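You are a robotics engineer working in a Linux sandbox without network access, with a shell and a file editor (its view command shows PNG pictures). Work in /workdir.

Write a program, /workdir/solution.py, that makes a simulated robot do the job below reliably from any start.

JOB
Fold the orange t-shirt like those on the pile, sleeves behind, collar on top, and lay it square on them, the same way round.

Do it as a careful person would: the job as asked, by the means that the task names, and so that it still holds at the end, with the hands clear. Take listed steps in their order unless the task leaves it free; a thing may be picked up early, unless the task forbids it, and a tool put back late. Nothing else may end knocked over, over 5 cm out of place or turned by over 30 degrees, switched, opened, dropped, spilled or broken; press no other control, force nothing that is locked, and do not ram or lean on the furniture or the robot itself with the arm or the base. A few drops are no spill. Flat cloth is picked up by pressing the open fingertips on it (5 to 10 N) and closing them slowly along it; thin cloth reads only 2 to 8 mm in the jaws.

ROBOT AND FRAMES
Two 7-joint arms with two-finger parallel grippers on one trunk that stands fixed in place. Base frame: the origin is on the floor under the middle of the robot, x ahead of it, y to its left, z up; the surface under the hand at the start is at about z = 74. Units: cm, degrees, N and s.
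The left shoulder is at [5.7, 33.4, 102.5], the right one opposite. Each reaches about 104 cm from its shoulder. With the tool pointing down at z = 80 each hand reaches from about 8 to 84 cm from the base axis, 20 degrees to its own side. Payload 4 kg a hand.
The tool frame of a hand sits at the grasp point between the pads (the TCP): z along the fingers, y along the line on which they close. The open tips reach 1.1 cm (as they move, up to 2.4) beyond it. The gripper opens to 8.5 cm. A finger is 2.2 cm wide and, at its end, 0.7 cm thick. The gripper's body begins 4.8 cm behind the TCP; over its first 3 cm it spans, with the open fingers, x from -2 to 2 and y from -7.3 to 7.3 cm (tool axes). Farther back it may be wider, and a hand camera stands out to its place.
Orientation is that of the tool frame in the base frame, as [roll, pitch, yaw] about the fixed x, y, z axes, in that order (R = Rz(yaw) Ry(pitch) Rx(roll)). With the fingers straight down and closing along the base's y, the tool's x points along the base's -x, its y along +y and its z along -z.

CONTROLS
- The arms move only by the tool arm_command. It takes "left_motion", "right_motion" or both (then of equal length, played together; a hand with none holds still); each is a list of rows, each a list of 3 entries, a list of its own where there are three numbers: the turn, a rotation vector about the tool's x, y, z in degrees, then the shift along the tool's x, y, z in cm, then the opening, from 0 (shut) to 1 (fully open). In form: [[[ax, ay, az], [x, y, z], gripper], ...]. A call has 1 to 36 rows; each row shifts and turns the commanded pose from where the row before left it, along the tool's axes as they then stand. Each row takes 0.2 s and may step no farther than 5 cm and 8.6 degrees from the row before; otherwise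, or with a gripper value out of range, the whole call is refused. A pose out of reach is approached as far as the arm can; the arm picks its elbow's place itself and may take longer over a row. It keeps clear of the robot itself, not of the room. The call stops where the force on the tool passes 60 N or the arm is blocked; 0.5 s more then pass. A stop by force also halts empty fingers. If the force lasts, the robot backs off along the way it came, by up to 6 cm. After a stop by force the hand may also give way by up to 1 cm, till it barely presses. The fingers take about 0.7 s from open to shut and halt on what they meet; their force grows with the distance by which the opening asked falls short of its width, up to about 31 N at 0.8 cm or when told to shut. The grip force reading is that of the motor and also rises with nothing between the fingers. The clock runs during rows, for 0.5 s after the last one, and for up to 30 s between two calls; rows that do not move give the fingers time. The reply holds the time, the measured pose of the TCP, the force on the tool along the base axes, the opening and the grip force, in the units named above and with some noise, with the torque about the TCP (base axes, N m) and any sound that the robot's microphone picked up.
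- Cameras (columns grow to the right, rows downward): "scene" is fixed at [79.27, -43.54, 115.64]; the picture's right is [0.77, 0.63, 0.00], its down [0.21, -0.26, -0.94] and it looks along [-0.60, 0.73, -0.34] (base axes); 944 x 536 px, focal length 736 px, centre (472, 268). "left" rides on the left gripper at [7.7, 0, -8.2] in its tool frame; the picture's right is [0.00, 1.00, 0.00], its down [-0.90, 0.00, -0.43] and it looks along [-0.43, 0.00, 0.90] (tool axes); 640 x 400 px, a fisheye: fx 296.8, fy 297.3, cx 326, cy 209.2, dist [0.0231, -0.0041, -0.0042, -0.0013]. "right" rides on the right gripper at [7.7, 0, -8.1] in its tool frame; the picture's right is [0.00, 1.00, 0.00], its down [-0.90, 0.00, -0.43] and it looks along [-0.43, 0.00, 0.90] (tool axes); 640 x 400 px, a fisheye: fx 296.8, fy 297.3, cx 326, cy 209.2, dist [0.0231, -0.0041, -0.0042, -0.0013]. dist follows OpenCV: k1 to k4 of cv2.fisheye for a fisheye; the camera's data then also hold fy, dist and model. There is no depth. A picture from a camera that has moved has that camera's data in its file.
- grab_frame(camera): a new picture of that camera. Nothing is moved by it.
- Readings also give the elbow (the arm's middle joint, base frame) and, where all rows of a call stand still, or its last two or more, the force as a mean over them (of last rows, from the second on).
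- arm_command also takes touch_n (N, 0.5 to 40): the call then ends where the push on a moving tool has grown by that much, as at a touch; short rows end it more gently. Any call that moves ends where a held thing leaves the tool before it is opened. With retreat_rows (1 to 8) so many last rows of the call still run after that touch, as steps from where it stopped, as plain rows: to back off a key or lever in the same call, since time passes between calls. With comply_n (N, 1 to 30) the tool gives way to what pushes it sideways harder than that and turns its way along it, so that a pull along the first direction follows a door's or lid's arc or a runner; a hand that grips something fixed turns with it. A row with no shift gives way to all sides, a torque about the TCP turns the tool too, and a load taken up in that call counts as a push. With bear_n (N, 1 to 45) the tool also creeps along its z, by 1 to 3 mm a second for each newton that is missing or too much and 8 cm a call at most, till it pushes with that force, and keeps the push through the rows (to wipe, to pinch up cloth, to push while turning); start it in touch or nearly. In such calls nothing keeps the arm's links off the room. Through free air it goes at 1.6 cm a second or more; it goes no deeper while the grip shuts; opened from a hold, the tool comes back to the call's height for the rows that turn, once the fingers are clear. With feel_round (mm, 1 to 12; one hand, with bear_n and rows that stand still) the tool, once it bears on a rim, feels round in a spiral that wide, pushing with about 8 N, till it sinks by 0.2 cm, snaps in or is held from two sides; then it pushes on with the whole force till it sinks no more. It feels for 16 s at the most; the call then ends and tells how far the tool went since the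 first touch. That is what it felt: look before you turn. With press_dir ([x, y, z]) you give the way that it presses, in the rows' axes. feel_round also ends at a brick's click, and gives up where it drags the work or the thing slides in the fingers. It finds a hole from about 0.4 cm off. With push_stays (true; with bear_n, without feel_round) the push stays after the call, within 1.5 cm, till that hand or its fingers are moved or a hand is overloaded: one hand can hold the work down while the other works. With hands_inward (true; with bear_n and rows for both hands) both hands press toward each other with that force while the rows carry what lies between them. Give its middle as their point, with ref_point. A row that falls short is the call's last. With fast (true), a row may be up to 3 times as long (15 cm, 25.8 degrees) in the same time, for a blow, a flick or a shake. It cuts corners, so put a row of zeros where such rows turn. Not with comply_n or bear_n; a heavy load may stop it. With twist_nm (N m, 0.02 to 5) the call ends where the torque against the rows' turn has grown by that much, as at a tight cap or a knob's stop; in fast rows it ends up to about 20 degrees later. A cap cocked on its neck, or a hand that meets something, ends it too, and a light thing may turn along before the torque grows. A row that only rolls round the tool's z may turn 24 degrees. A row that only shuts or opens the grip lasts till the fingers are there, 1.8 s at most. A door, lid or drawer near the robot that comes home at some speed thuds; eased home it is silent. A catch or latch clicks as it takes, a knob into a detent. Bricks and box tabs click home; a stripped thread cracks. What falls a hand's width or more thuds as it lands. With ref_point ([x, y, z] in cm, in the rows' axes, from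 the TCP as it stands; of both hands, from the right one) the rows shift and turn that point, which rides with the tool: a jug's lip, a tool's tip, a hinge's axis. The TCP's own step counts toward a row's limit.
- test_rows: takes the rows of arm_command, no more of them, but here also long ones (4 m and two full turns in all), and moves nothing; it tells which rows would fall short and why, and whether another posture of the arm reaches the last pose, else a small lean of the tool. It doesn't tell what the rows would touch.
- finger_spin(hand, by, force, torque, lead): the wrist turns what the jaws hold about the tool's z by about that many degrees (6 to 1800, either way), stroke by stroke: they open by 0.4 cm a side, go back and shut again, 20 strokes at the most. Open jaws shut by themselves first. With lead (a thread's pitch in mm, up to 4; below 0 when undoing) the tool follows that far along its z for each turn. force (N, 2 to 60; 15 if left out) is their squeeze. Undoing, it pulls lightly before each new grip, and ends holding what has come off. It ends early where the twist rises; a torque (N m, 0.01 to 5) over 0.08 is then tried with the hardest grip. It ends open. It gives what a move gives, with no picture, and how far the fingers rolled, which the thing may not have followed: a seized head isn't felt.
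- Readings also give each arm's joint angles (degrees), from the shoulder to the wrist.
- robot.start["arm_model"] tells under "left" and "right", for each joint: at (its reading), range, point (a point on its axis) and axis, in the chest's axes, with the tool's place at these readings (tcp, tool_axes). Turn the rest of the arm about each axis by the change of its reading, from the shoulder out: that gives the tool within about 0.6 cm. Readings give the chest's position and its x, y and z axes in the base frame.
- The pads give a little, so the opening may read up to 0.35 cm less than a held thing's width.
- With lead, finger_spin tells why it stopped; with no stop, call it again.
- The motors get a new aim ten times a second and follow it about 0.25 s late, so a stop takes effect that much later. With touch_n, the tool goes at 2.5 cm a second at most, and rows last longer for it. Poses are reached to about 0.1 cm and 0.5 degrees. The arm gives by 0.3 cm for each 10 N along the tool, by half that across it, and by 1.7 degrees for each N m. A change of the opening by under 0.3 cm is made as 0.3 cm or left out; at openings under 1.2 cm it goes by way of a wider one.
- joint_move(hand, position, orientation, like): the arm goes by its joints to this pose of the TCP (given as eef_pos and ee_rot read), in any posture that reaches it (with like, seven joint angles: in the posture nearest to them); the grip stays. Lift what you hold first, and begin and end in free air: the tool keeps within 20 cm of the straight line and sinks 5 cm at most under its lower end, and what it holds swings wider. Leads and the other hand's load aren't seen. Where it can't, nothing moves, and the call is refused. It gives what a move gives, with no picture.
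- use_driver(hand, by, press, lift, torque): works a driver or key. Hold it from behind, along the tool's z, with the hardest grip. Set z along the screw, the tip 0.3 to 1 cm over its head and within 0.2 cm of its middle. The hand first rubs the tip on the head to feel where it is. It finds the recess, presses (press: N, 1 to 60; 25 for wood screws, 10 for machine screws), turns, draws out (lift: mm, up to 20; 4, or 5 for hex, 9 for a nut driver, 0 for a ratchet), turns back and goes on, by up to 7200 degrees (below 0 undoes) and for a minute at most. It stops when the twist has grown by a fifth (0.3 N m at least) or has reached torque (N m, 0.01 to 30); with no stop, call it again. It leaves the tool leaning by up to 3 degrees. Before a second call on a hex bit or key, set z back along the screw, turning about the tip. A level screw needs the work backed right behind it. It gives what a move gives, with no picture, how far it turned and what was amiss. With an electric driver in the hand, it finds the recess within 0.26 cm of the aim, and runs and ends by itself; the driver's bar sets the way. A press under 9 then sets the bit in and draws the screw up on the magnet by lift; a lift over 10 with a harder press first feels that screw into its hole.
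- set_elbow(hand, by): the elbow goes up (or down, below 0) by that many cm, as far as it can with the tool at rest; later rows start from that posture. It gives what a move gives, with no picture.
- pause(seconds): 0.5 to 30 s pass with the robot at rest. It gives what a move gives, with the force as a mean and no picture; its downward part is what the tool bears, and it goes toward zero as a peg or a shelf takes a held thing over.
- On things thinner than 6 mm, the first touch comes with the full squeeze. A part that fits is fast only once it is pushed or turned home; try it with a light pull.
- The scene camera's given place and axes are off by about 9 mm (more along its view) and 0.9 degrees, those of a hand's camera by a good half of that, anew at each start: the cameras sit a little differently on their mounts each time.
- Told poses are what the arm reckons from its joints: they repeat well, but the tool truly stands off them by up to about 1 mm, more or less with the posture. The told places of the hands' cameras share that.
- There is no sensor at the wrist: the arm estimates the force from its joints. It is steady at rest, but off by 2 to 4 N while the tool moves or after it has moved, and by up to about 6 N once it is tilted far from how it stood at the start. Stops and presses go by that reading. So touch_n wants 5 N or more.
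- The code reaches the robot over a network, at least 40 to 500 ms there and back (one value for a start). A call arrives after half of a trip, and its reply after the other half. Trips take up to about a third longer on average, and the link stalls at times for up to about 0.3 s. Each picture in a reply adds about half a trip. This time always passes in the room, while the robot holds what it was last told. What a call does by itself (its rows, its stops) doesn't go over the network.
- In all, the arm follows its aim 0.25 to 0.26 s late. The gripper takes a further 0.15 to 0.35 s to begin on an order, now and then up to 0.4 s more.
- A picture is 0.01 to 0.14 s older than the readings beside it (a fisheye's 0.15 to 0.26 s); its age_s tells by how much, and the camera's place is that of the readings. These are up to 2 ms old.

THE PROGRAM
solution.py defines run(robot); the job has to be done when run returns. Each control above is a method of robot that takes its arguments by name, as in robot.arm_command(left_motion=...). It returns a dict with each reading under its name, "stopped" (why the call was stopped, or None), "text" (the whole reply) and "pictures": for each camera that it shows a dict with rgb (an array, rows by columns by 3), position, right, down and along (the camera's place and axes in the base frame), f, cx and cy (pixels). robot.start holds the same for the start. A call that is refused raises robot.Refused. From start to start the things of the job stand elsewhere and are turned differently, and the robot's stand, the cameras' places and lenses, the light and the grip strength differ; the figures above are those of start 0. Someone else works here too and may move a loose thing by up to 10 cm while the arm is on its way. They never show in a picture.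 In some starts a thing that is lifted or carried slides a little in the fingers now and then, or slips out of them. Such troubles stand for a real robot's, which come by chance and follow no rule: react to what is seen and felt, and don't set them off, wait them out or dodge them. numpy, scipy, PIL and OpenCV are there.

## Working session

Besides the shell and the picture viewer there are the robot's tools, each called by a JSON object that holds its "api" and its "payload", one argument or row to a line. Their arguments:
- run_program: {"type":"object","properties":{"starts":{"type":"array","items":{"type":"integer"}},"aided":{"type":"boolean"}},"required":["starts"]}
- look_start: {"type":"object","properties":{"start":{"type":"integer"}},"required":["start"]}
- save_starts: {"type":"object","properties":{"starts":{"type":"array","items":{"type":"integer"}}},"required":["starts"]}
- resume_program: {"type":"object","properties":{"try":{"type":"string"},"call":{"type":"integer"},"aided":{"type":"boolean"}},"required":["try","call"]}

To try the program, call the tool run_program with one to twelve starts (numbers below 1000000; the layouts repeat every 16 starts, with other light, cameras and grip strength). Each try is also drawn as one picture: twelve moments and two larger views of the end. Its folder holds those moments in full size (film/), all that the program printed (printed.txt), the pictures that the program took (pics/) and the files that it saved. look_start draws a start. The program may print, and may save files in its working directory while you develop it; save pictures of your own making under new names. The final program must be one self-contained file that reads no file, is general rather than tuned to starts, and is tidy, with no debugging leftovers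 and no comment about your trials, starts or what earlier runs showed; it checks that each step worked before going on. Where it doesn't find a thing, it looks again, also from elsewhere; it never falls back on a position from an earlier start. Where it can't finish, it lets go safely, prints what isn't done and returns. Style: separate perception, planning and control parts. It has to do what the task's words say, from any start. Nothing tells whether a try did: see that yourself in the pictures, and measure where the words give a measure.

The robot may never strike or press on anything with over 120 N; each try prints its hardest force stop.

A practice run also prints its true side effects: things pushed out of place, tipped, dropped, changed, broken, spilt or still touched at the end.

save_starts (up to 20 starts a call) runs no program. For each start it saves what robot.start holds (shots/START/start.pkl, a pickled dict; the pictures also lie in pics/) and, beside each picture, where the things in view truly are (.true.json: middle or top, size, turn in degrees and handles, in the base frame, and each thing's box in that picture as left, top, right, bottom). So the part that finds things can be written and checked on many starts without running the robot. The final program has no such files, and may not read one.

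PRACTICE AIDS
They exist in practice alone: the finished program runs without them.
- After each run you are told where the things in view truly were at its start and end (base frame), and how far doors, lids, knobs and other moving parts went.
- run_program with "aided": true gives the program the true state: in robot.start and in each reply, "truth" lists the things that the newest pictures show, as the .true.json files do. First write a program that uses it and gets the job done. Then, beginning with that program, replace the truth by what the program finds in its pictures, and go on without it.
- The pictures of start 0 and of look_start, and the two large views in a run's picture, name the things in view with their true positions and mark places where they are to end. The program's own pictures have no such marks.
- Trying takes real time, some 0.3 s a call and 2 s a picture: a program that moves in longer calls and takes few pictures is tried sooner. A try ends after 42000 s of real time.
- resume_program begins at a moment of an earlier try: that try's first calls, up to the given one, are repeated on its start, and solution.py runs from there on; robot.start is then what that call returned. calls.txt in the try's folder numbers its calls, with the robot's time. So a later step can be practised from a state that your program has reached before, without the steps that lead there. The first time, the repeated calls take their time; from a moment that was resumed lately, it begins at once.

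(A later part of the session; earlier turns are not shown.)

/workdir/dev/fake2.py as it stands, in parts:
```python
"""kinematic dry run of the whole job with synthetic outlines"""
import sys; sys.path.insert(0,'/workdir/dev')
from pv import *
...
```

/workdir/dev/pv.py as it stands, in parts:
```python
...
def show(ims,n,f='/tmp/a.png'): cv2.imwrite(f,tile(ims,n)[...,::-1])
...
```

{"api": "run_program", "payload": {
  "starts": [0,1,2,3,4,5,6,7,8,9,10,11],
  "aided": true
}}

```text
start 0: the program ran to its end; ended at 192 s after 89 calls; force stops 0; side effects: none; picture: runs/026_start0/film.png
truly, at the start (base frame, cm): orange t-shirt middle [39.6, 1.7, 74.9], its own corners (two of the hem, then the upper outer ends) [[42.4, 3.5, 74.8], [49.3, 11.9, 75.5], [49.6, -20.0, 74.1], [49.1, 9.2, 74.8]], the middle of its top edge [51.7, 5.7, 74.2], 46% lying open; o letter block middle [45.8, -33.0, 77.1], turned -109.0 degrees; w letter block middle [38.0, -33.0, 77.1], turned -88.0 degrees; h letter block middle [53.6, -33.0, 77.1], turned -99.0 degrees; r letter block middle [45.8, -40.5, 77.1], turned 83.0 degrees; p letter block middle [38.0, -40.5, 77.1], turned -75.0 degrees; e letter block middle [53.6, -40.5, 77.1], turned -95.0 degrees; folded orange t-shirt middle [70.8, -4.6, 77.1], turned -79.0 degrees; folded orange t-shirt middle [71.8, -3.4, 75.0], turned -81.0 degrees
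truly, at the end (base frame, cm): orange t-shirt middle [69.9, -4.7, 79.5], its own corners (two of the hem, then the upper outer ends) [[77.4, 1.7, 78.7], [79.8, -6.7, 78.9], [74.7, 0.7, 80.4], [74.7, -6.7, 79.0]], the middle of its top edge [81.1, -2.0, 78.3], 29% lying open; h letter block middle [53.6, -33.0, 77.1], turned -99.0 degrees; o letter block middle [45.8, -33.0, 77.1], turned -109.0 degrees; folded orange t-shirt middle [70.8, -4.6, 77.1], turned -79.0 degrees; folded orange t-shirt middle [71.8, -3.4, 75.0], turned -81.0 degrees; e letter block middle [53.6, -40.5, 77.1], turned -95.0 degrees; w letter block middle [38.0, -33.0, 77.1], turned -88.0 degrees; r letter block middle [45.8, -40.5, 77.1], turned 83.0 degrees; p letter block middle [38.0, -40.5, 77.1], turned -75.0 degrees; e letter block middle [53.6, -48.0, 77.1], turned -83.0 degrees; stepped sign base middle [64.0, -48.0, 78.1], turned -90.0 degrees; r letter block middle [45.8, -48.0, 77.1], turned -82.0 degrees; e letter block middle [38.0, -48.0, 77.1], turned 95.0 degrees
The shirt lies folded on the pile.

start 1: the program ran to its end; ended at 181 s after 89 calls; force stops 0; side effects: none; picture: runs/026_start1/film.png
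truly, at the start (base frame, cm): orange t-shirt middle [39.8, -3.9, 74.9], its own corners (two of the hem, then the upper outer ends) [[42.8, -2.6, 74.8], [51.2, 4.5, 75.5], [45.8, -27.0, 74.1], [50.5, 1.9, 74.8]], the middle of its top edge [52.5, -2.0, 74.2], 46% lying open; o letter block middle [45.8, -38.0, 77.1], turned -109.0 degrees; h letter block middle [53.6, -38.0, 77.1], turned -99.0 degrees; w letter block middle [38.0, -38.0, 77.1], turned -88.0 degrees; r letter block middle [45.8, -45.5, 77.1], turned 83.0 degrees; e letter block middle [53.6, -45.5, 77.1], turned -95.0 degrees; p letter block middle [38.0, -45.5, 77.1], turned -75.0 degrees; r letter block middle [45.8, -53.0, 77.1], turned -82.0 degrees; e letter block middle [53.6, -53.0, 77.1], turned -83.0 degrees; e letter block middle [38.0, -53.0, 77.1], turned 95.0 degrees; folded orange t-shirt middle [72.0, -5.2, 77.1], turned -106.0 degrees; stepped sign base middle [64.0, -53.0, 78.1], turned -90.0 degrees; folded orange t-shirt middle [73.0, -5.2, 75.0], turned -109.0 degrees; t letter block middle [53.6, -60.5, 77.1], turned -92.0 degrees
truly, at the end (base frame, cm): orange t-shirt middle [70.6, -4.8, 79.5], its own corners (two of the hem, then the upper outer ends) [[78.8, -2.3, 78.5], [78.4, -11.1, 78.9], [77.1, -2.8, 80.3], [73.2, -10.3, 79.4]], the middle of its top edge [81.6, -9.7, 78.3], 29% lying open; folded orange t-shirt middle [72.0, -5.2, 77.1], turned -106.0 degrees; h letter block middle [53.6, -38.0, 77.1], turned -99.0 degrees; folded orange t-shirt middle [73.0, -5.2, 75.0], turned -109.0 degrees; o letter block middle [45.8, -38.0, 77.1], turned -109.0 degrees; e letter block middle [53.6, -45.5, 77.1], turned -95.0 degrees; w letter block middle [38.0, -38.0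, 77.1], turned -88.0 degrees; r letter block middle [45.8, -45.5, 77.1], turned 83.0 degrees; p letter block middle [38.0, -45.5, 77.1], turned -75.0 degrees; e letter block middle [53.6, -53.0, 77.1], turned -83.0 degrees; stepped sign base middle [64.0, -53.0, 78.1], turned -90.0 degrees
The shirt lies folded on the pile.

start 2: the program ran to its end; ended at 197 s after 89 calls; force stops 0; side effects: none; picture: runs/026_start2/film.png
truly, at the start (base frame, cm): orange t-shirt middle [38.0, -4.5, 74.9], its own corners (two of the hem, then the upper outer ends) [[40.8, -2.9, 74.8], [48.5, 4.9, 75.6], [46.0, -27.0, 74.1], [48.1, 2.2, 74.8]], the middle of its top edge [50.4, -1.4, 74.2], 46% lying open; h letter block middle [53.6, -38.0, 77.1], turned -99.0 degrees; o letter block middle [45.8, -38.0, 77.1], turned -109.0 degrees; w letter block middle [38.0, -38.0, 77.1], turned -88.0 degrees; e letter block middle [53.6, -45.5, 77.1], turned -95.0 degrees; r letter block middle [45.8, -45.5, 77.1], turned 83.0 degrees; folded orange t-shirt middle [71.8, -11.9, 77.1], turned -71.0 degrees; p letter block middle [38.0, -45.5, 77.1], turned -75.0 degrees; folded orange t-shirt middle [72.6, -11.0, 75.0], turned -73.0 degrees; r letter block middle [45.8, -53.0, 77.1], turned -82.0 degrees; e letter block middle [53.6, -53.0, 77.1], turned -83.0 degrees; e letter block middle [38.0, -53.0, 77.1], turned 96.0 degrees; yellow bar towel middle [70.6, 50.1, 74.4], its own corners [[65.9, 68.7, 74.1], [73.0, 55.1, 74.3], [72.6, 42.0, 74.3], [65.7, 62.0, 74.2]], 44% lying open
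truly, at the end (base frame, cm): orange t-shirt middle [70.8, -12.4, 79.6], its own corners (two of the hem, then the upper outer ends) [[78.6, -5.1, 79.0], [80.4, -13.9, 78.9], [72.0, -6.7, 80.3], [74.9, -13.6, 79.5]], the middle of its top edge [82.0, -8.8, 78.3], 28% lying open; h letter block middle [53.6, -38.0, 77.1], turned -99.0 degrees; o letter block middle [45.8, -38.0, 77.1], turned -109.0 degrees; folded orange t-shirt middle [71.8, -11.9, 77.1], turned -71.0 degrees; e letter block middle [53.6, -45.5, 77.1], turned -95.0 degrees; folded orange t-shirt middle [72.6, -11.0, 75.0], turned -73.0 degrees; w letter block middle [38.0, -38.0, 77.1], turned -88.0 degrees; r letter block middle [45.8, -45.5, 77.1], turned 83.0 degrees; p letter block middle [38.0, -45.5, 77.1], turned -75.0 degrees; e letter block middle [53.6, -53.0, 77.1], turned -83.0 degrees; stepped sign base middle [64.0, -53.0, 78.1], turned -90.0 degrees; r letter block middle [45.8, -53.0, 77.1], turned -82.0 degrees; e letter block middle [38.0, -53.0, 77.1], turned 96.0 degrees; t letter block middle [53.6, -60.5, 77.1], turned -92.0 degrees
The shirt lies folded on the pile.

start 3: the program ran to its end; ended at 173 s after 89 calls; force stops 0; side effects: none; picture: runs/026_start3/film.png
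truly, at the start (base frame, cm): orange t-shirt middle [42.1, 5.6, 74.9], its own corners (two of the hem, then the upper outer ends) [[44.9, 7.2, 74.8], [52.7, 14.9, 75.6], [50.1, -16.9, 74.1], [52.2, 12.3, 74.8]], the middle of its top edge [54.5, 8.6, 74.2], 46% lying open; yellow bar towel middle [70.6, 50.0, 74.4], its own corners [[65.9, 68.7, 74.1], [73.0, 55.0, 74.3], [72.6, 41.9, 74.3], [65.7, 62.0, 74.2]], 44% lying open; o letter block middle [45.8, -38.0, 77.1], turned -109.0 degrees; w letter block middle [38.0, -38.0, 77.1], turned -88.0 degrees; h letter block middle [53.6, -38.0, 77.1], turned -99.0 degrees; p letter block middle [38.0, -45.5, 77.1], turned -75.0 degrees; r letter block middle [45.8, -45.5, 77.1], turned 83.0 degrees; e letter block middle [53.6, -45.5, 77.1], turned -95.0 degrees; folded orange t-shirt middle [71.8, -7.1, 77.1], turned -65.0 degrees
truly, at the end (base frame, cm): orange t-shirt middle [70.9, -7.5, 79.6], its own corners (two of the hem, then the upper outer ends) [[77.5, -0.4, 78.9], [82.2, -7.2, 78.8], [72.3, -1.9, 80.6], [75.3, -8.2, 78.8]], the middle of its top edge [81.0, -2.6, 78.3], 28% lying open; h letter block middle [53.6, -38.0, 77.1], turned -99.0 degrees; folded orange t-shirt middle [71.8, -7.1, 77.1], turned -65.0 degrees; o letter block middle [45.8, -38.0, 77.1], turned -109.0 degrees; folded orange t-shirt middle [72.5, -6.5, 75.0], turned -67.0 degrees; e letter block middle [53.6, -45.5, 77.1], turned -95.0 degrees; w letter block middle [38.0, -38.0, 77.1], turned -88.0 degrees; r letter block middle [45.8, -45.5, 77.1], turned 83.0 degrees; p letter block middle [38.0, -45.5, 77.1], turned -75.0 degrees; e letter block middle [53.6, -53.0, 77.1], turned -83.0 degrees; stepped sign base middle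 [64.0, -53.0, 78.1], turned -90.0 degrees; r letter block middle [45.8, -53.0, 77.1], turned -82.0 degrees
The shirt lies folded on the pile.

start 4: the program ran to its end; ended at 204 s after 89 calls; force stops 0; side effects: none; picture: runs/026_start4/film.png
truly, at the start (base frame, cm): orange t-shirt middle [39.0, -11.9, 74.9], its own corners (two of the hem, then the upper outer ends) [[41.7, -10.1, 74.8], [48.9, -1.9, 75.5], [48.4, -33.8, 74.1], [48.6, -4.6, 74.8]], the middle of its top edge [51.1, -8.1, 74.2], 46% lying open; o letter block middle [45.8, -48.0, 77.1], turned -109.0 degrees; h letter block middle [53.6, -48.0, 77.1], turned -99.0 degrees; w letter block middle [38.0, -48.0, 77.1], turned -88.0 degrees; folded orange t-shirt middle [74.1, -11.5, 77.1], turned -95.0 degrees; folded orange t-shirt middle [75.1, -11.6, 75.0], turned -98.0 degrees; r letter block middle [45.8, -55.5, 77.1], turned 83.0 degrees; e letter block middle [53.6, -55.5, 77.1], turned -95.0 degrees; p letter block middle [38.0, -55.5, 77.1], turned -75.0 degrees; yellow bar towel middle [70.6, 40.1, 74.4], its own corners [[65.9, 58.7, 74.1], [73.0, 45.1, 74.3], [72.6, 32.0, 74.3], [65.7, 52.0, 74.2]], 44% lying open; r letter block middle [45.8, -63.0, 77.1], turned -82.0 degrees
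truly, at the end (base frame, cm): orange t-shirt middle [71.9, -10.4, 79.8], its own corners (two of the hem, then the upper outer ends) [[79.6, -7.5, 78.8], [79.2, -14.6, 78.7], [77.4, -6.3, 81.1], [74.2, -15.3, 81.2]], the middle of its top edge [83.8, -10.1, 78.3], 28% lying open; folded orange t-shirt middle [74.1, -11.5, 77.1], turned -95.0 degrees; folded orange t-shirt middle [75.1, -11.6, 75.0], turned -98.0 degrees; h letter block middle [53.6, -48.0, 77.1], turned -99.0 degrees; o letter block middle [45.8, -48.0, 77.1], turned -109.0 degrees; e letter block middle [53.6, -55.5, 77.1], turned -95.0 degrees; w letter block middle [38.0, -48.0, 77.1], turned -88.0 degrees; r letter block middle [45.8, -55.5, 77.1], turned 83.0 degrees
The shirt lies folded on the pile.

start 5: the program ran to its end; ended at 193 s after 94 calls; force stops 0; side effects: none; picture: runs/026_start5/film.png
truly, at the start (base frame, cm): orange t-shirt middle [33.8, 8.5, 74.9], its own corners (two of the hem, then the upper outer ends) [[36.5, 10.2, 74.9], [43.7, 18.5, 75.5], [43.2, -13.4, 74.1], [43.4, 15.8, 74.8]], the middle of its top edge [46.0, 12.3, 74.2], 46% lying open; folded orange t-shirt middle [71.0, -0.3, 77.1], turned -68.0 degrees; h letter block middle [48.6, -28.0, 77.1], turned -99.0 degrees; folded orange t-shirt middle [71.8, 0.5, 75.0], turned -71.0 degrees; o letter block middle [40.8, -28.0, 77.1], turned -109.0 degrees; e letter block middle [48.6, -35.5, 77.1], turned -95.0 degrees; w letter block middle [33.0, -28.0, 77.1], turned -88.0 degrees; r letter block middle [40.8, -35.5, 77.1], turned 83.0 degrees; yellow bar towel middle [65.6, 60.0, 74.4], its own corners [[60.9, 78.7, 74.1], [68.0, 65.0, 74.3], [67.6, 51.9, 74.3], [60.7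, 72.0, 74.2]], 44% lying open; p letter block middle [33.0, -35.5, 77.1], turned -75.0 degrees; e letter block middle [48.6, -43.0, 77.1], turned -83.0 degrees; stepped sign base middle [59.0, -43.0, 78.1], turned -90.0 degrees; r letter block middle [40.8, -43.0, 77.1], turned -82.0 degrees
truly, at the end (base frame, cm): orange t-shirt middle [69.8, -0.9, 79.7], its own corners (two of the hem, then the upper outer ends) [[74.8, 6.7, 78.6], [79.4, 0.6, 78.6], [73.8, 5.2, 80.2], [73.8, -3.8, 79.5]], the middle of its top edge [81.1, 3.4, 78.3], 29% lying open; h letter block middle [48.6, -28.0, 77.1], turned -99.0 degrees; folded orange t-shirt middle [71.0, -0.3, 77.1], turned -68.0 degrees; o letter block middle [40.8, -28.0, 77.1], turned -109.0 degrees; folded orange t-shirt middle [71.8, 0.5, 75.0], turned -71.0 degrees; e letter block middle [48.6, -35.5, 77.1], turned -95.0 degrees; r letter block middle [40.8, -35.5, 77.1], turned 83.0 degrees; w letter block middle [33.0, -28.0, 77.1], turned -88.0 degrees; stepped sign base middle [59.0, -43.0, 78.1], turned -90.0 degrees; e letter block middle [48.6, -43.0, 77.1], turned -83.0 degrees; p letter block middle [33.0, -35.5, 77.1], turned -75.0 degrees; r letter block middle [40.8, -43.0, 77.1], turned -82.0 degrees; leaflet middle [80.9, -43.0, 87.3], turned -90.0 degrees
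The shirt lies folded on the pile.

start 6: the program ran to its end; ended at 232 s after 94 calls; force stops 0; side effects: none; picture: runs/026_start6/film.png
truly, at the start (base frame, cm): orange t-shirt middle [35.7, -12.6, 74.9], its own corners (two of the hem, then the upper outer ends) [[38.5, -10.8, 74.8], [45.6, -2.5, 75.5], [45.4, -34.4, 74.1], [45.3, -5.2, 74.8]], the middle of its top edge [47.8, -8.7, 74.2], 46% lying open; h letter block middle [48.6, -48.0, 77.1], turned -99.0 degrees; o letter block middle [40.8, -48.0, 77.1], turned -109.0 degrees; e letter block middle [48.6, -55.5, 77.1], turned -95.0 degrees; r letter block middle [40.8, -55.5, 77.1], turned 83.0 degrees; w letter block middle [33.0, -48.0, 77.1], turned -88.0 degrees; p letter block middle [33.0, -55.5, 77.1], turned -75.0 degrees; e letter block middle [48.6, -63.0, 77.1], turned -83.0 degrees; r letter block middle [40.8, -63.0, 77.1], turned -82.0 degrees; stepped sign base middle [59.0, -63.0, 78.1], turned -90.0 degrees; e letter block middle [33.0, -63.0, 77.1], turned 96.0 degrees; t letter block middle [48.6, -70.5, 77.1], turned -92.0 degrees; folded orange t-shirt middle [68.3, -21.0, 77.1], turned -74.0 degrees; folded orange t-shirt middle [69.2, -19.8, 75.0], turned -76.0 degrees; leaflet middle [80.9, -63.0, 87.3], turned -90.0 degrees
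truly, at the end (base frame, cm): orange t-shirt middle [66.9, -21.8, 79.5], its own corners (two of the hem, then the upper outer ends) [[74.0, -16.7, 78.8], [76.2, -24.3, 78.7], [71.2, -16.6, 80.2], [70.7, -25.2, 79.9]], the middle of its top edge [78.7, -19.3, 78.3], 29% lying open; h letter block middle [48.6, -48.0, 77.1], turned -99.0 degrees; o letter block middle [40.8, -48.0, 77.1], turned -109.0 degrees; folded orange t-shirt middle [68.3, -21.0, 77.1], turned -74.0 degrees; e letter block middle [48.6, -55.5, 77.1], turned -95.0 degrees; folded orange t-shirt middle [69.2, -19.8, 75.0], turned -76.0 degrees; w letter block middle [33.0, -48.0, 77.1], turned -88.0 degrees; r letter block middle [40.8, -55.5, 77.1], turned 83.0 degrees; e letter block middle [48.6, -63.0, 77.1], turned -83.0 degrees; p letter block middle [33.0, -55.5, 77.1], turned -75.0 degrees; stepped sign base middle [59.0, -63.0, 78.1], turned -90.0 degrees; r letter block middle [40.8, -63.0, 77.1], turned -82.0 degrees; e letter block middle [33.0, -63.0, 77.1], turned 96.0 degrees; leaflet middle [80.9, -63.0, 87.3], turned -90.0 degrees
The shirt lies folded on the pile.

start 7: the program ran to its end; ended at 173 s after 69 calls; force stops 0; side effects: none; picture: runs/026_start7/film.png
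truly, at the start (base frame, cm): orange t-shirt middle [36.0, -6.8, 74.9], its own corners (two of the hem, then the upper outer ends) [[39.0, -5.4, 74.8], [47.0, 2.0, 75.5], [43.0, -29.7, 74.1], [46.4, -0.6, 74.8]], the middle of its top edge [48.5, -4.4, 74.2], 46% lying open; h letter block middle [48.6, -43.0, 77.1], turned -99.0 degrees; o letter block middle [40.8, -43.0, 77.1], turned -109.0 degrees; w letter block middle [33.0, -43.0, 77.1], turned -88.0 degrees; e letter block middle [48.6, -50.5, 77.1], turned -95.0 degrees; r letter block middle [40.8, -50.5, 77.1], turned 83.0 degrees; folded orange t-shirt middle [68.6, -14.3, 77.1], turned -93.0 degrees; p letter block middle [33.0, -50.5, 77.1], turned -75.0 degrees; folded orange t-shirt middle [69.6, -14.3, 75.0], turned -96.0 degrees; e letter block middle [48.6, -58.0, 77.1], turned -83.0 degrees; r letter block middle [40.8, -58.0, 77.1], turned -82.0 degrees; stepped sign base middle [59.0, -58.0, 78.1], turned -90.0 degrees; e letter block middle [33.0, -58.0, 77.1], turned 96.0 degrees; yellow bar towel middle [65.6, 45.1, 74.4], its own corners [[60.9, 63.7, 74.1], [68.0, 50.1, 74.3], [67.6, 37.0, 74.3], [60.7, 57.0, 74.2]], 44% lying open
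truly, at the end (base frame, cm): orange t-shirt middle [45.4, 1.1, 74.9], its own corners (two of the hem, then the upper outer ends) [[39.0, 5.3, 75.6], [47.3, 23.7, 75.0], [39.3, -8.6, 74.8], [49.3, -8.8, 75.5]], the middle of its top edge [44.4, -18.0, 74.2], 45% lying open; folded orange t-shirt middle [68.6, -14.3, 77.1], turned -93.0 degrees; folded orange t-shirt middle [69.6, -14.3, 75.0], turned -96.0 degrees; yellow bar towel middle [65.6, 45.1, 74.4], its own corners [[60.9, 63.7, 74.1], [68.0, 50.1, 74.3], [67.6, 37.0, 74.3], [60.7, 57.0, 74.2]], 44% lying open
Stopped, as the shirt does not lie flat. Not done: fold it in half; lay it square on the pile.

start 8: the program ran to its end; ended at 193 s after 94 calls; force stops 0; side effects: none; picture: runs/026_start8/film.png
truly, at the start (base frame, cm): orange t-shirt middle [34.2, 5.9, 74.9], its own corners (two of the hem, then the upper outer ends) [[37.1, 7.5, 74.8], [44.7, 15.3, 75.5], [42.4, -16.5, 74.1], [44.3, 12.7, 74.8]], the middle of its top edge [46.6, 9.0, 74.2], 46% lying open; h letter block middle [48.6, -38.0, 77.1], turned -99.0 degrees; o letter block middle [40.8, -38.0, 77.1], turned -109.0 degrees; e letter block middle [48.6, -45.5, 77.1], turned -95.0 degrees; w letter block middle [33.0, -38.0, 77.1], turned -88.0 degrees; r letter block middle [40.8, -45.5, 77.1], turned 83.0 degrees; folded orange t-shirt middle [68.3, -3.5, 77.1], turned -87.0 degrees; p letter block middle [33.0, -45.5, 77.1], turned -75.0 degrees; folded orange t-shirt middle [69.4, -2.9, 75.0], turned -89.0 degrees; e letter block middle [48.6, -53.0, 77.1], turned -83.0 degrees; r letter block middle [40.8, -53.0, 77.1], turned -82.0 degrees; stepped sign base middle [59.0, -53.0, 78.1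], turned -90.0 degrees; yellow bar towel middle [65.6, 50.1, 74.4], its own corners [[60.9, 68.7, 74.1], [68.0, 55.1, 74.3], [67.6, 42.0, 74.3], [60.7, 62.0, 74.2]], 44% lying open; e letter block middle [33.0, -53.0, 77.1], turned 96.0 degrees
truly, at the end (base frame, cm): orange t-shirt middle [67.0, -4.0, 79.5], its own corners (two of the hem, then the upper outer ends) [[77.2, 2.5, 78.6], [76.3, -8.5, 78.7], [69.7, 1.3, 80.1], [70.3, -8.8, 79.7]], the middle of its top edge [78.1, -2.6, 78.3], 26% lying open; folded orange t-shirt middle [68.3, -3.5, 77.1], turned -87.0 degrees; folded orange t-shirt middle [69.4, -2.9, 75.0], turned -89.0 degrees; h letter block middle [48.6, -38.0, 77.1], turned -99.0 degrees; o letter block middle [40.8, -38.0, 77.1], turned -109.0 degrees; e letter block middle [48.6, -45.5, 77.1], turned -95.0 degrees; w letter block middle [33.0, -38.0, 77.1], turned -88.0 degrees; r letter block middle [40.8, -45.5, 77.1], turned 83.0 degrees; p letter block middle [33.0, -45.5, 77.1], turned -75.0 degrees
The shirt lies folded on the pile.

start 9: the program ran to its end; ended at 183 s after 80 calls; force stops 0; side effects: none; picture: runs/026_start9/film.png
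truly, at the start (base frame, cm): orange t-shirt middle [34.5, 4.4, 74.9], its own corners (two of the hem, then the upper outer ends) [[37.2, 6.2, 74.8], [44.1, 14.7, 75.5], [44.7, -17.3, 74.1], [43.9, 12.0, 74.8]], the middle of its top edge [46.6, 8.5, 74.2], 46% lying open; o letter block middle [40.8, -38.0, 77.1], turned -109.0 degrees; h letter block middle [48.6, -38.0, 77.1], turned -99.0 degrees; w letter block middle [33.0, -38.0, 77.1], turned -88.0 degrees; folded orange t-shirt middle [67.2, -12.7, 77.1], turned -71.0 degrees; folded orange t-shirt middle [68.1, -11.7, 75.0], turned -74.0 degrees; r letter block middle [40.8, -45.5, 77.1], turned 83.0 degrees; e letter block middle [48.6, -45.5, 77.1], turned -95.0 degrees; p letter block middle [33.0, -45.5, 77.1], turned -75.0 degrees
truly, at the end (base frame, cm): orange t-shirt middle [65.5, -13.0, 79.4], its own corners (two of the hem, then the upper outer ends) [[73.7, -4.8, 78.6], [75.6, -16.4, 79.6], [68.1, -9.4, 80.8], [66.2, -5.1, 79.9]], the middle of its top edge [76.9, -11.7, 78.3], 29% lying open; h letter block middle [48.6, -38.0, 77.1], turned -99.0 degrees; o letter block middle [40.8, -38.0, 77.1], turned -109.0 degrees; folded orange t-shirt middle [67.2, -12.7, 77.1], turned -71.0 degrees; e letter block middle [48.6, -45.5, 77.1], turned -95.0 degrees; folded orange t-shirt middle [68.1, -11.7, 75.0], turned -74.0 degrees; r letter block middle [40.8, -45.5, 77.1], turned 83.0 degrees; w letter block middle [33.0, -38.0, 77.1], turned -88.0 degrees; p letter block middle [33.0, -45.5, 77.1], turned -75.0 degrees; e letter block middle [48.6, -53.0, 77.1], turned -83.0 degrees; stepped sign base middle [59.0, -53.0, 78.1], turned -90.0 degrees; r letter block middle [40.8, -53.0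, 77.1], turned -82.0 degrees; e letter block middle [33.0, -53.0, 77.1], turned 96.0 degrees; t letter block middle [48.6, -60.5, 77.1], turned -92.0 degrees; leaflet middle [80.9, -53.0, 87.3], turned -90.0 degrees
The shirt lies folded on the pile.

start 10: the program ran to its end; ended at 143 s after 55 calls; force stops 0; side effects: none; picture: runs/026_start10/film.png
truly, at the start (base frame, cm): orange t-shirt middle [38.0, 7.5, 74.9], its own corners (two of the hem, then the upper outer ends) [[40.8, 9.1, 74.8], [48.2, 17.2, 75.5], [46.8, -14.7, 74.1], [47.9, 14.5, 74.8]], the middle of its top edge [50.3, 10.9, 74.2], 46% lying open; h letter block middle [53.6, -28.0, 77.1], turned -99.0 degrees; o letter block middle [45.8, -28.0, 77.1], turned -109.0 degrees; w letter block middle [38.0, -28.0, 77.1], turned -88.0 degrees; e letter block middle [53.6, -35.5, 77.1], turned -95.0 degrees; folded orange t-shirt middle [74.1, 6.1, 77.1], turned -104.0 degrees; r letter block middle [45.8, -35.5, 77.1], turned 83.0 degrees; folded orange t-shirt middle [75.1, 6.1, 75.0], turned -106.0 degrees; p letter block middle [38.0, -35.5, 77.1], turned -75.0 degrees; yellow bar towel middle [70.6, 60.0, 74.4], its own corners [[65.9, 78.7, 74.1], [73.0, 65.0, 74.3], [72.6, 51.9, 74.3], [65.7, 72.0, 74.2]], 44% lying open; e letter block middle [53.6, -43.0, 77.1], turned -83.0 degrees; r letter block middle [45.8, -43.0, 77.1], turned -82.0 degrees; stepped sign base middle [64.0, -43.0, 78.1], turned -90.0 degrees; e letter block middle [38.0, -43.0, 77.1], turned 95.0 degrees
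truly, at the end (base frame, cm): orange t-shirt middle [51.4, 15.3, 75.3], its own corners (two of the hem, then the upper outer ends) [[48.2, 18.6, 74.3], [52.4, 11.9, 74.2], [46.7, -4.7, 75.5], [36.7, 18.7, 74.3]], the middle of its top edge [54.3, 4.7, 74.6], 35% lying open; folded orange t-shirt middle [74.1, 6.1, 77.1], turned -104.0 degrees; h letter block middle [53.6, -28.0, 77.1], turned -99.0 degrees; o letter block middle [45.8, -28.0, 77.1], turned -109.0 degrees; folded orange t-shirt middle [75.1, 6.1, 75.0], turned -106.0 degrees; w letter block middle [38.0, -28.0, 77.1], turned -88.0 degrees
Stopped, as the shirt does not lie flat. Not done: lay the shirt flat and fold its first side in; fold its second side in; fold it in half; lay it square on the pile.

start 11: the program ran to its end; ended at 265 s after 162 calls; force stops 0; side effects: none; picture: runs/026_start11/film.png
truly, at the start (base frame, cm): orange t-shirt middle [43.4, -9.7, 74.9], its own corners (two of the hem, then the upper outer ends) [[46.3, -8.2, 74.8], [54.1, -0.6, 75.5], [51.0, -32.4, 74.1], [53.6, -3.3, 74.8]], the middle of its top edge [55.8, -7.0, 74.2], 46% lying open; w letter block middle [43.0, -48.0, 77.1], turned -88.0 degrees; o letter block middle [50.8, -48.0, 77.1], turned -109.0 degrees; h letter block middle [58.6, -48.0, 77.1], turned -99.0 degrees; p letter block middle [43.0, -55.5, 77.1], turned -75.0 degrees; folded orange t-shirt middle [76.0, -12.4, 77.1], turned -81.0 degrees; r letter block middle [50.8, -55.5, 77.1], turned 83.0 degrees; folded orange t-shirt middle [77.1, -11.3, 75.0], turned -83.0 degrees; e letter block middle [58.6, -55.5, 77.1], turned -95.0 degrees
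truly, at the end (base frame, cm): orange t-shirt middle [77.1, -12.1, 79.7], its own corners (two of the hem, then the upper outer ends) [[85.6, -7.8, 78.6], [81.1, -20.4, 79.0], [81.4, -13.0, 79.6], [86.4, 3.6, 74.4]], the middle of its top edge [86.5, -19.2, 79.6], 32% lying open; h letter block middle [58.6, -48.0, 77.1], turned -99.0 degrees; o letter block middle [50.8, -48.0, 77.1], turned -109.0 degrees; folded orange t-shirt middle [76.0, -12.4, 77.1], turned -81.0 degrees; w letter block middle [43.0, -48.0, 77.1], turned -88.0 degrees; folded orange t-shirt middle [77.1, -11.3, 75.0], turned -83.0 degrees; e letter block middle [58.6, -55.5, 77.1], turned -95.0 degrees; r letter block middle [50.8, -55.5, 77.1], turned 83.0 degrees; p letter block middle [43.0, -55.5, 77.1], turned -75.0 degrees; e letter block middle [58.6, -63.0, 77.1], turned -83.0 degrees
Stopped, as the pile is not seen from two sides. Not done: lay it square on the pile.
```

```bash
cd /workdir && cat src/[a-d]_*.py > solution.py && grep -c "FAULT" solution.py; for n in 0 1 2 3 4 5 6 7 8 9 10 11; do echo "$n: $(cut -c1-110 runs/026_start$n/log.txt | tr '\n' '|')"; done
python3 - <<'E'
import sys; sys.path.insert(0,'/workdir/dev')
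from pv import *
ims=[]
for n in range(12):
    f=sorted(glob.glob(f'/workdir/runs/026_start{n}/top_[0-9]*.png'))[-1]; im=cv2.imread(f)[...,::-1].copy(); im=cv2.resize(im,(400,366)); cv2.putText(im,str(n),(10,25),0,.8,(255,0,0),2); ims.append(im)
show(ims,4,'/tmp/d.png')
ims=[]
for n in (7,10,11):
    fs=sorted(glob.glob(f'/workdir/runs/026_start{n}/top_[0-9]*.png')); print(n,len(fs))
    for k in {7:(2,3,4,5),10:(0,1,2,3),11:(4,5,6,7)}[n]:
        im=cv2.resize(cv2.imread(fs[min(k,len(fs)-1)])[...,::-1].copy(),(360,330)); cv2.putText(im,f'{n}:{k}',(10,25),0,.8,(255,0,0),2); ims.append(im)
show(ims,4,'/tmp/b.png')
E
```

```text
0
0: FAULT ('miss', 0, 'right')|pinch 0 22 False [0.25, 0.0]|pinch 0 35 True [0.28, 0.19]|follow 0 37 True|pinch 1 50 True [0.19, 0.25]|follow 1 51 True|pinch 2 64 True [0.43, 0.43]|follow 2 65 True|pinch 3 82 True [0.78, 0.65]|follow 3 84 True|
1: FAULT ('miss', 0, 'left')|pinch 0 22 False [0.0, 0.2]|pinch 0 35 True [0.32, 0.24]|follow 0 37 True|pinch 1 50 True [0.2, 0.2]|follow 1 51 True|pinch 2 64 True [0.24, 0.48]|follow 2 65 True|pinch 3 82 True [0.68, 0.77]|follow 3 84 True|
2: FAULT ('miss', 1, 'right')|pinch 0 22 True [0.25, 0.2]|follow 0 24 True|pinch 1 37 False [0.25, 0.0]|pinch 1 50 True [0.25, 0.28]|follow 1 51 True|pinch 2 64 True [0.47, 0.4]|follow 2 65 True|pinch 3 82 True [0.85, 0.75]|follow 3 84 True|
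3: FAULT ('miss', 2, 'left')|pinch 0 22 True [0.25, 0.19]|follow 0 24 True|pinch 1 37 True [0.25, 0.31]|follow 1 38 True|pinch 2 51 False [0.0, 0.19]|pinch 2 64 True [0.4, 0.53]|follow 2 65 True|pinch 3 82 True [0.68, 0.71]|follow 3 84 True|
4: FAULT ('miss', 3, 'right')|pinch 0 22 True [0.24, 0.24]|follow 0 24 True|pinch 1 37 True [0.2, 0.24]|follow 1 38 True|pinch 2 51 True [0.48, 0.41]|follow 2 52 True|pinch 3 69 False [0.71, 0.0]|pinch 3 82 True [0.71, 0.71]|follow 3 84 True|
5: FAULT ('slip', 0, 'right', 1)|pinch 0 22 True [0.25, 0.25]|slipped [0.25, 0.0]|follow 0 27 False|pinch 0 40 True [0.25, 0.25]|follow 0 42 True|pinch 1 55 True [0.36, 0.2]|follow 1 56 True|pinch 2 69 True [0.45, 0.45]|follow 2 70 True|pinch 3 87 True [0.81, 0.67]|follow 3 89 True|
6: FAULT ('slip', 1, 'right', 2)|pinch 0 22 True [0.25, 0.22]|follow 0 24 True|pinch 1 37 True [0.22, 0.22]|slipped [0.22, 0.0]|follow 1 42 False|pinch 1 55 True [0.25, 0.29]|follow 1 56 True|pinch 2 69 True [0.29, 0.36]|follow 2 70 True|pinch 3 87 True [0.61, 0.65]|follow 3 89 True|
7: FAULT ('slip', 2, 'left', 3)|pinch 0 22 True [0.25, 0.25]|follow 0 24 True|pinch 1 37 True [0.19, 0.19]|follow 1 38 True|pinch 2 51 True [0.37, 0.4]|slipped [0.0, 0.4]|follow 2 56 False|look 61 the shirt does not lie flat|look 65 the shirt does not lie flat|look 69 the shirt does not lie flat|
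8: FAULT ('slip', 3, 'right', 2)|pinch 0 22 True [0.24, 0.19]|follow 0 24 True|pinch 1 37 True [0.19, 0.19]|follow 1 38 True|pinch 2 51 True [0.36, 0.24]|follow 2 52 True|pinch 3 69 True [0.72, 0.72]|slipped [0.65, 0.0]|follow 3 74 False|pinch 3 87 True [0.55, 0.77]|follow 3 89 True|
9: FAULT ('slip', 1, 'right', 5)|pinch 0 22 True [0.25, 0.22]|follow 0 24 True|pinch 1 37 True [0.22, 0.25]|slipped [0.22, 0.0]|follow 1 42 True|pinch 2 55 True [0.43, 0.32]|follow 2 56 True|pinch 3 73 True [0.68, 0.65]|follow 3 75 True|
10: FAULT ('slip', 0, 'left', 3)|pinch 0 22 True [0.25, 0.2]|slipped [0.0, 0.25]|follow 0 27 False|pinch 0 40 True [0.64, 0.39]|follow 0 42 True|look 47 the shirt does not lie flat|look 51 the shirt does not lie flat|look 55 the shirt does not lie flat|
11: FAULT ('slip', 3, 'left', 4)|pinch 0 22 True [0.22, 0.18]|follow 0 24 True|pinch 1 37 True [0.22, 0.33]|follow 1 38 True|pinch 2 51 True [0.44, 0.33]|follow 2 52 True|pinch 3 69 True [0.67, 0.63]|slipped [0.0, 0.59]|follow 3 74 False|NOTE 82 arm_command 159.9 None ['left hand out of reach, approached as far as the arm can: row 9 (row 9: the a|pinch 3 87 False [0.15, 0.59]|NOTE 105 arm_command 188.3 None ['left hand out of reach, approached as far as the arm can: row 9 (row 9: the |NOTE 115 arm_command 198.3 None ['left hand out of reach, approached as far as the arm can: row 9 (row 9: the |pinch 3 117 False [0.0, 0.63]|NOTE 125 arm_command 215.5 None ['left hand out of reach, approached as far as the arm can: row 9 (row 9: the |pinch 3 147 True [0.15, 0.59]|follow 3 149 True|look 154 the pile is not seen from two sides|look 158 the pile is not seen from two sides|look 162 the pile is not seen from two sides|
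7 6
10 5
11 15
```

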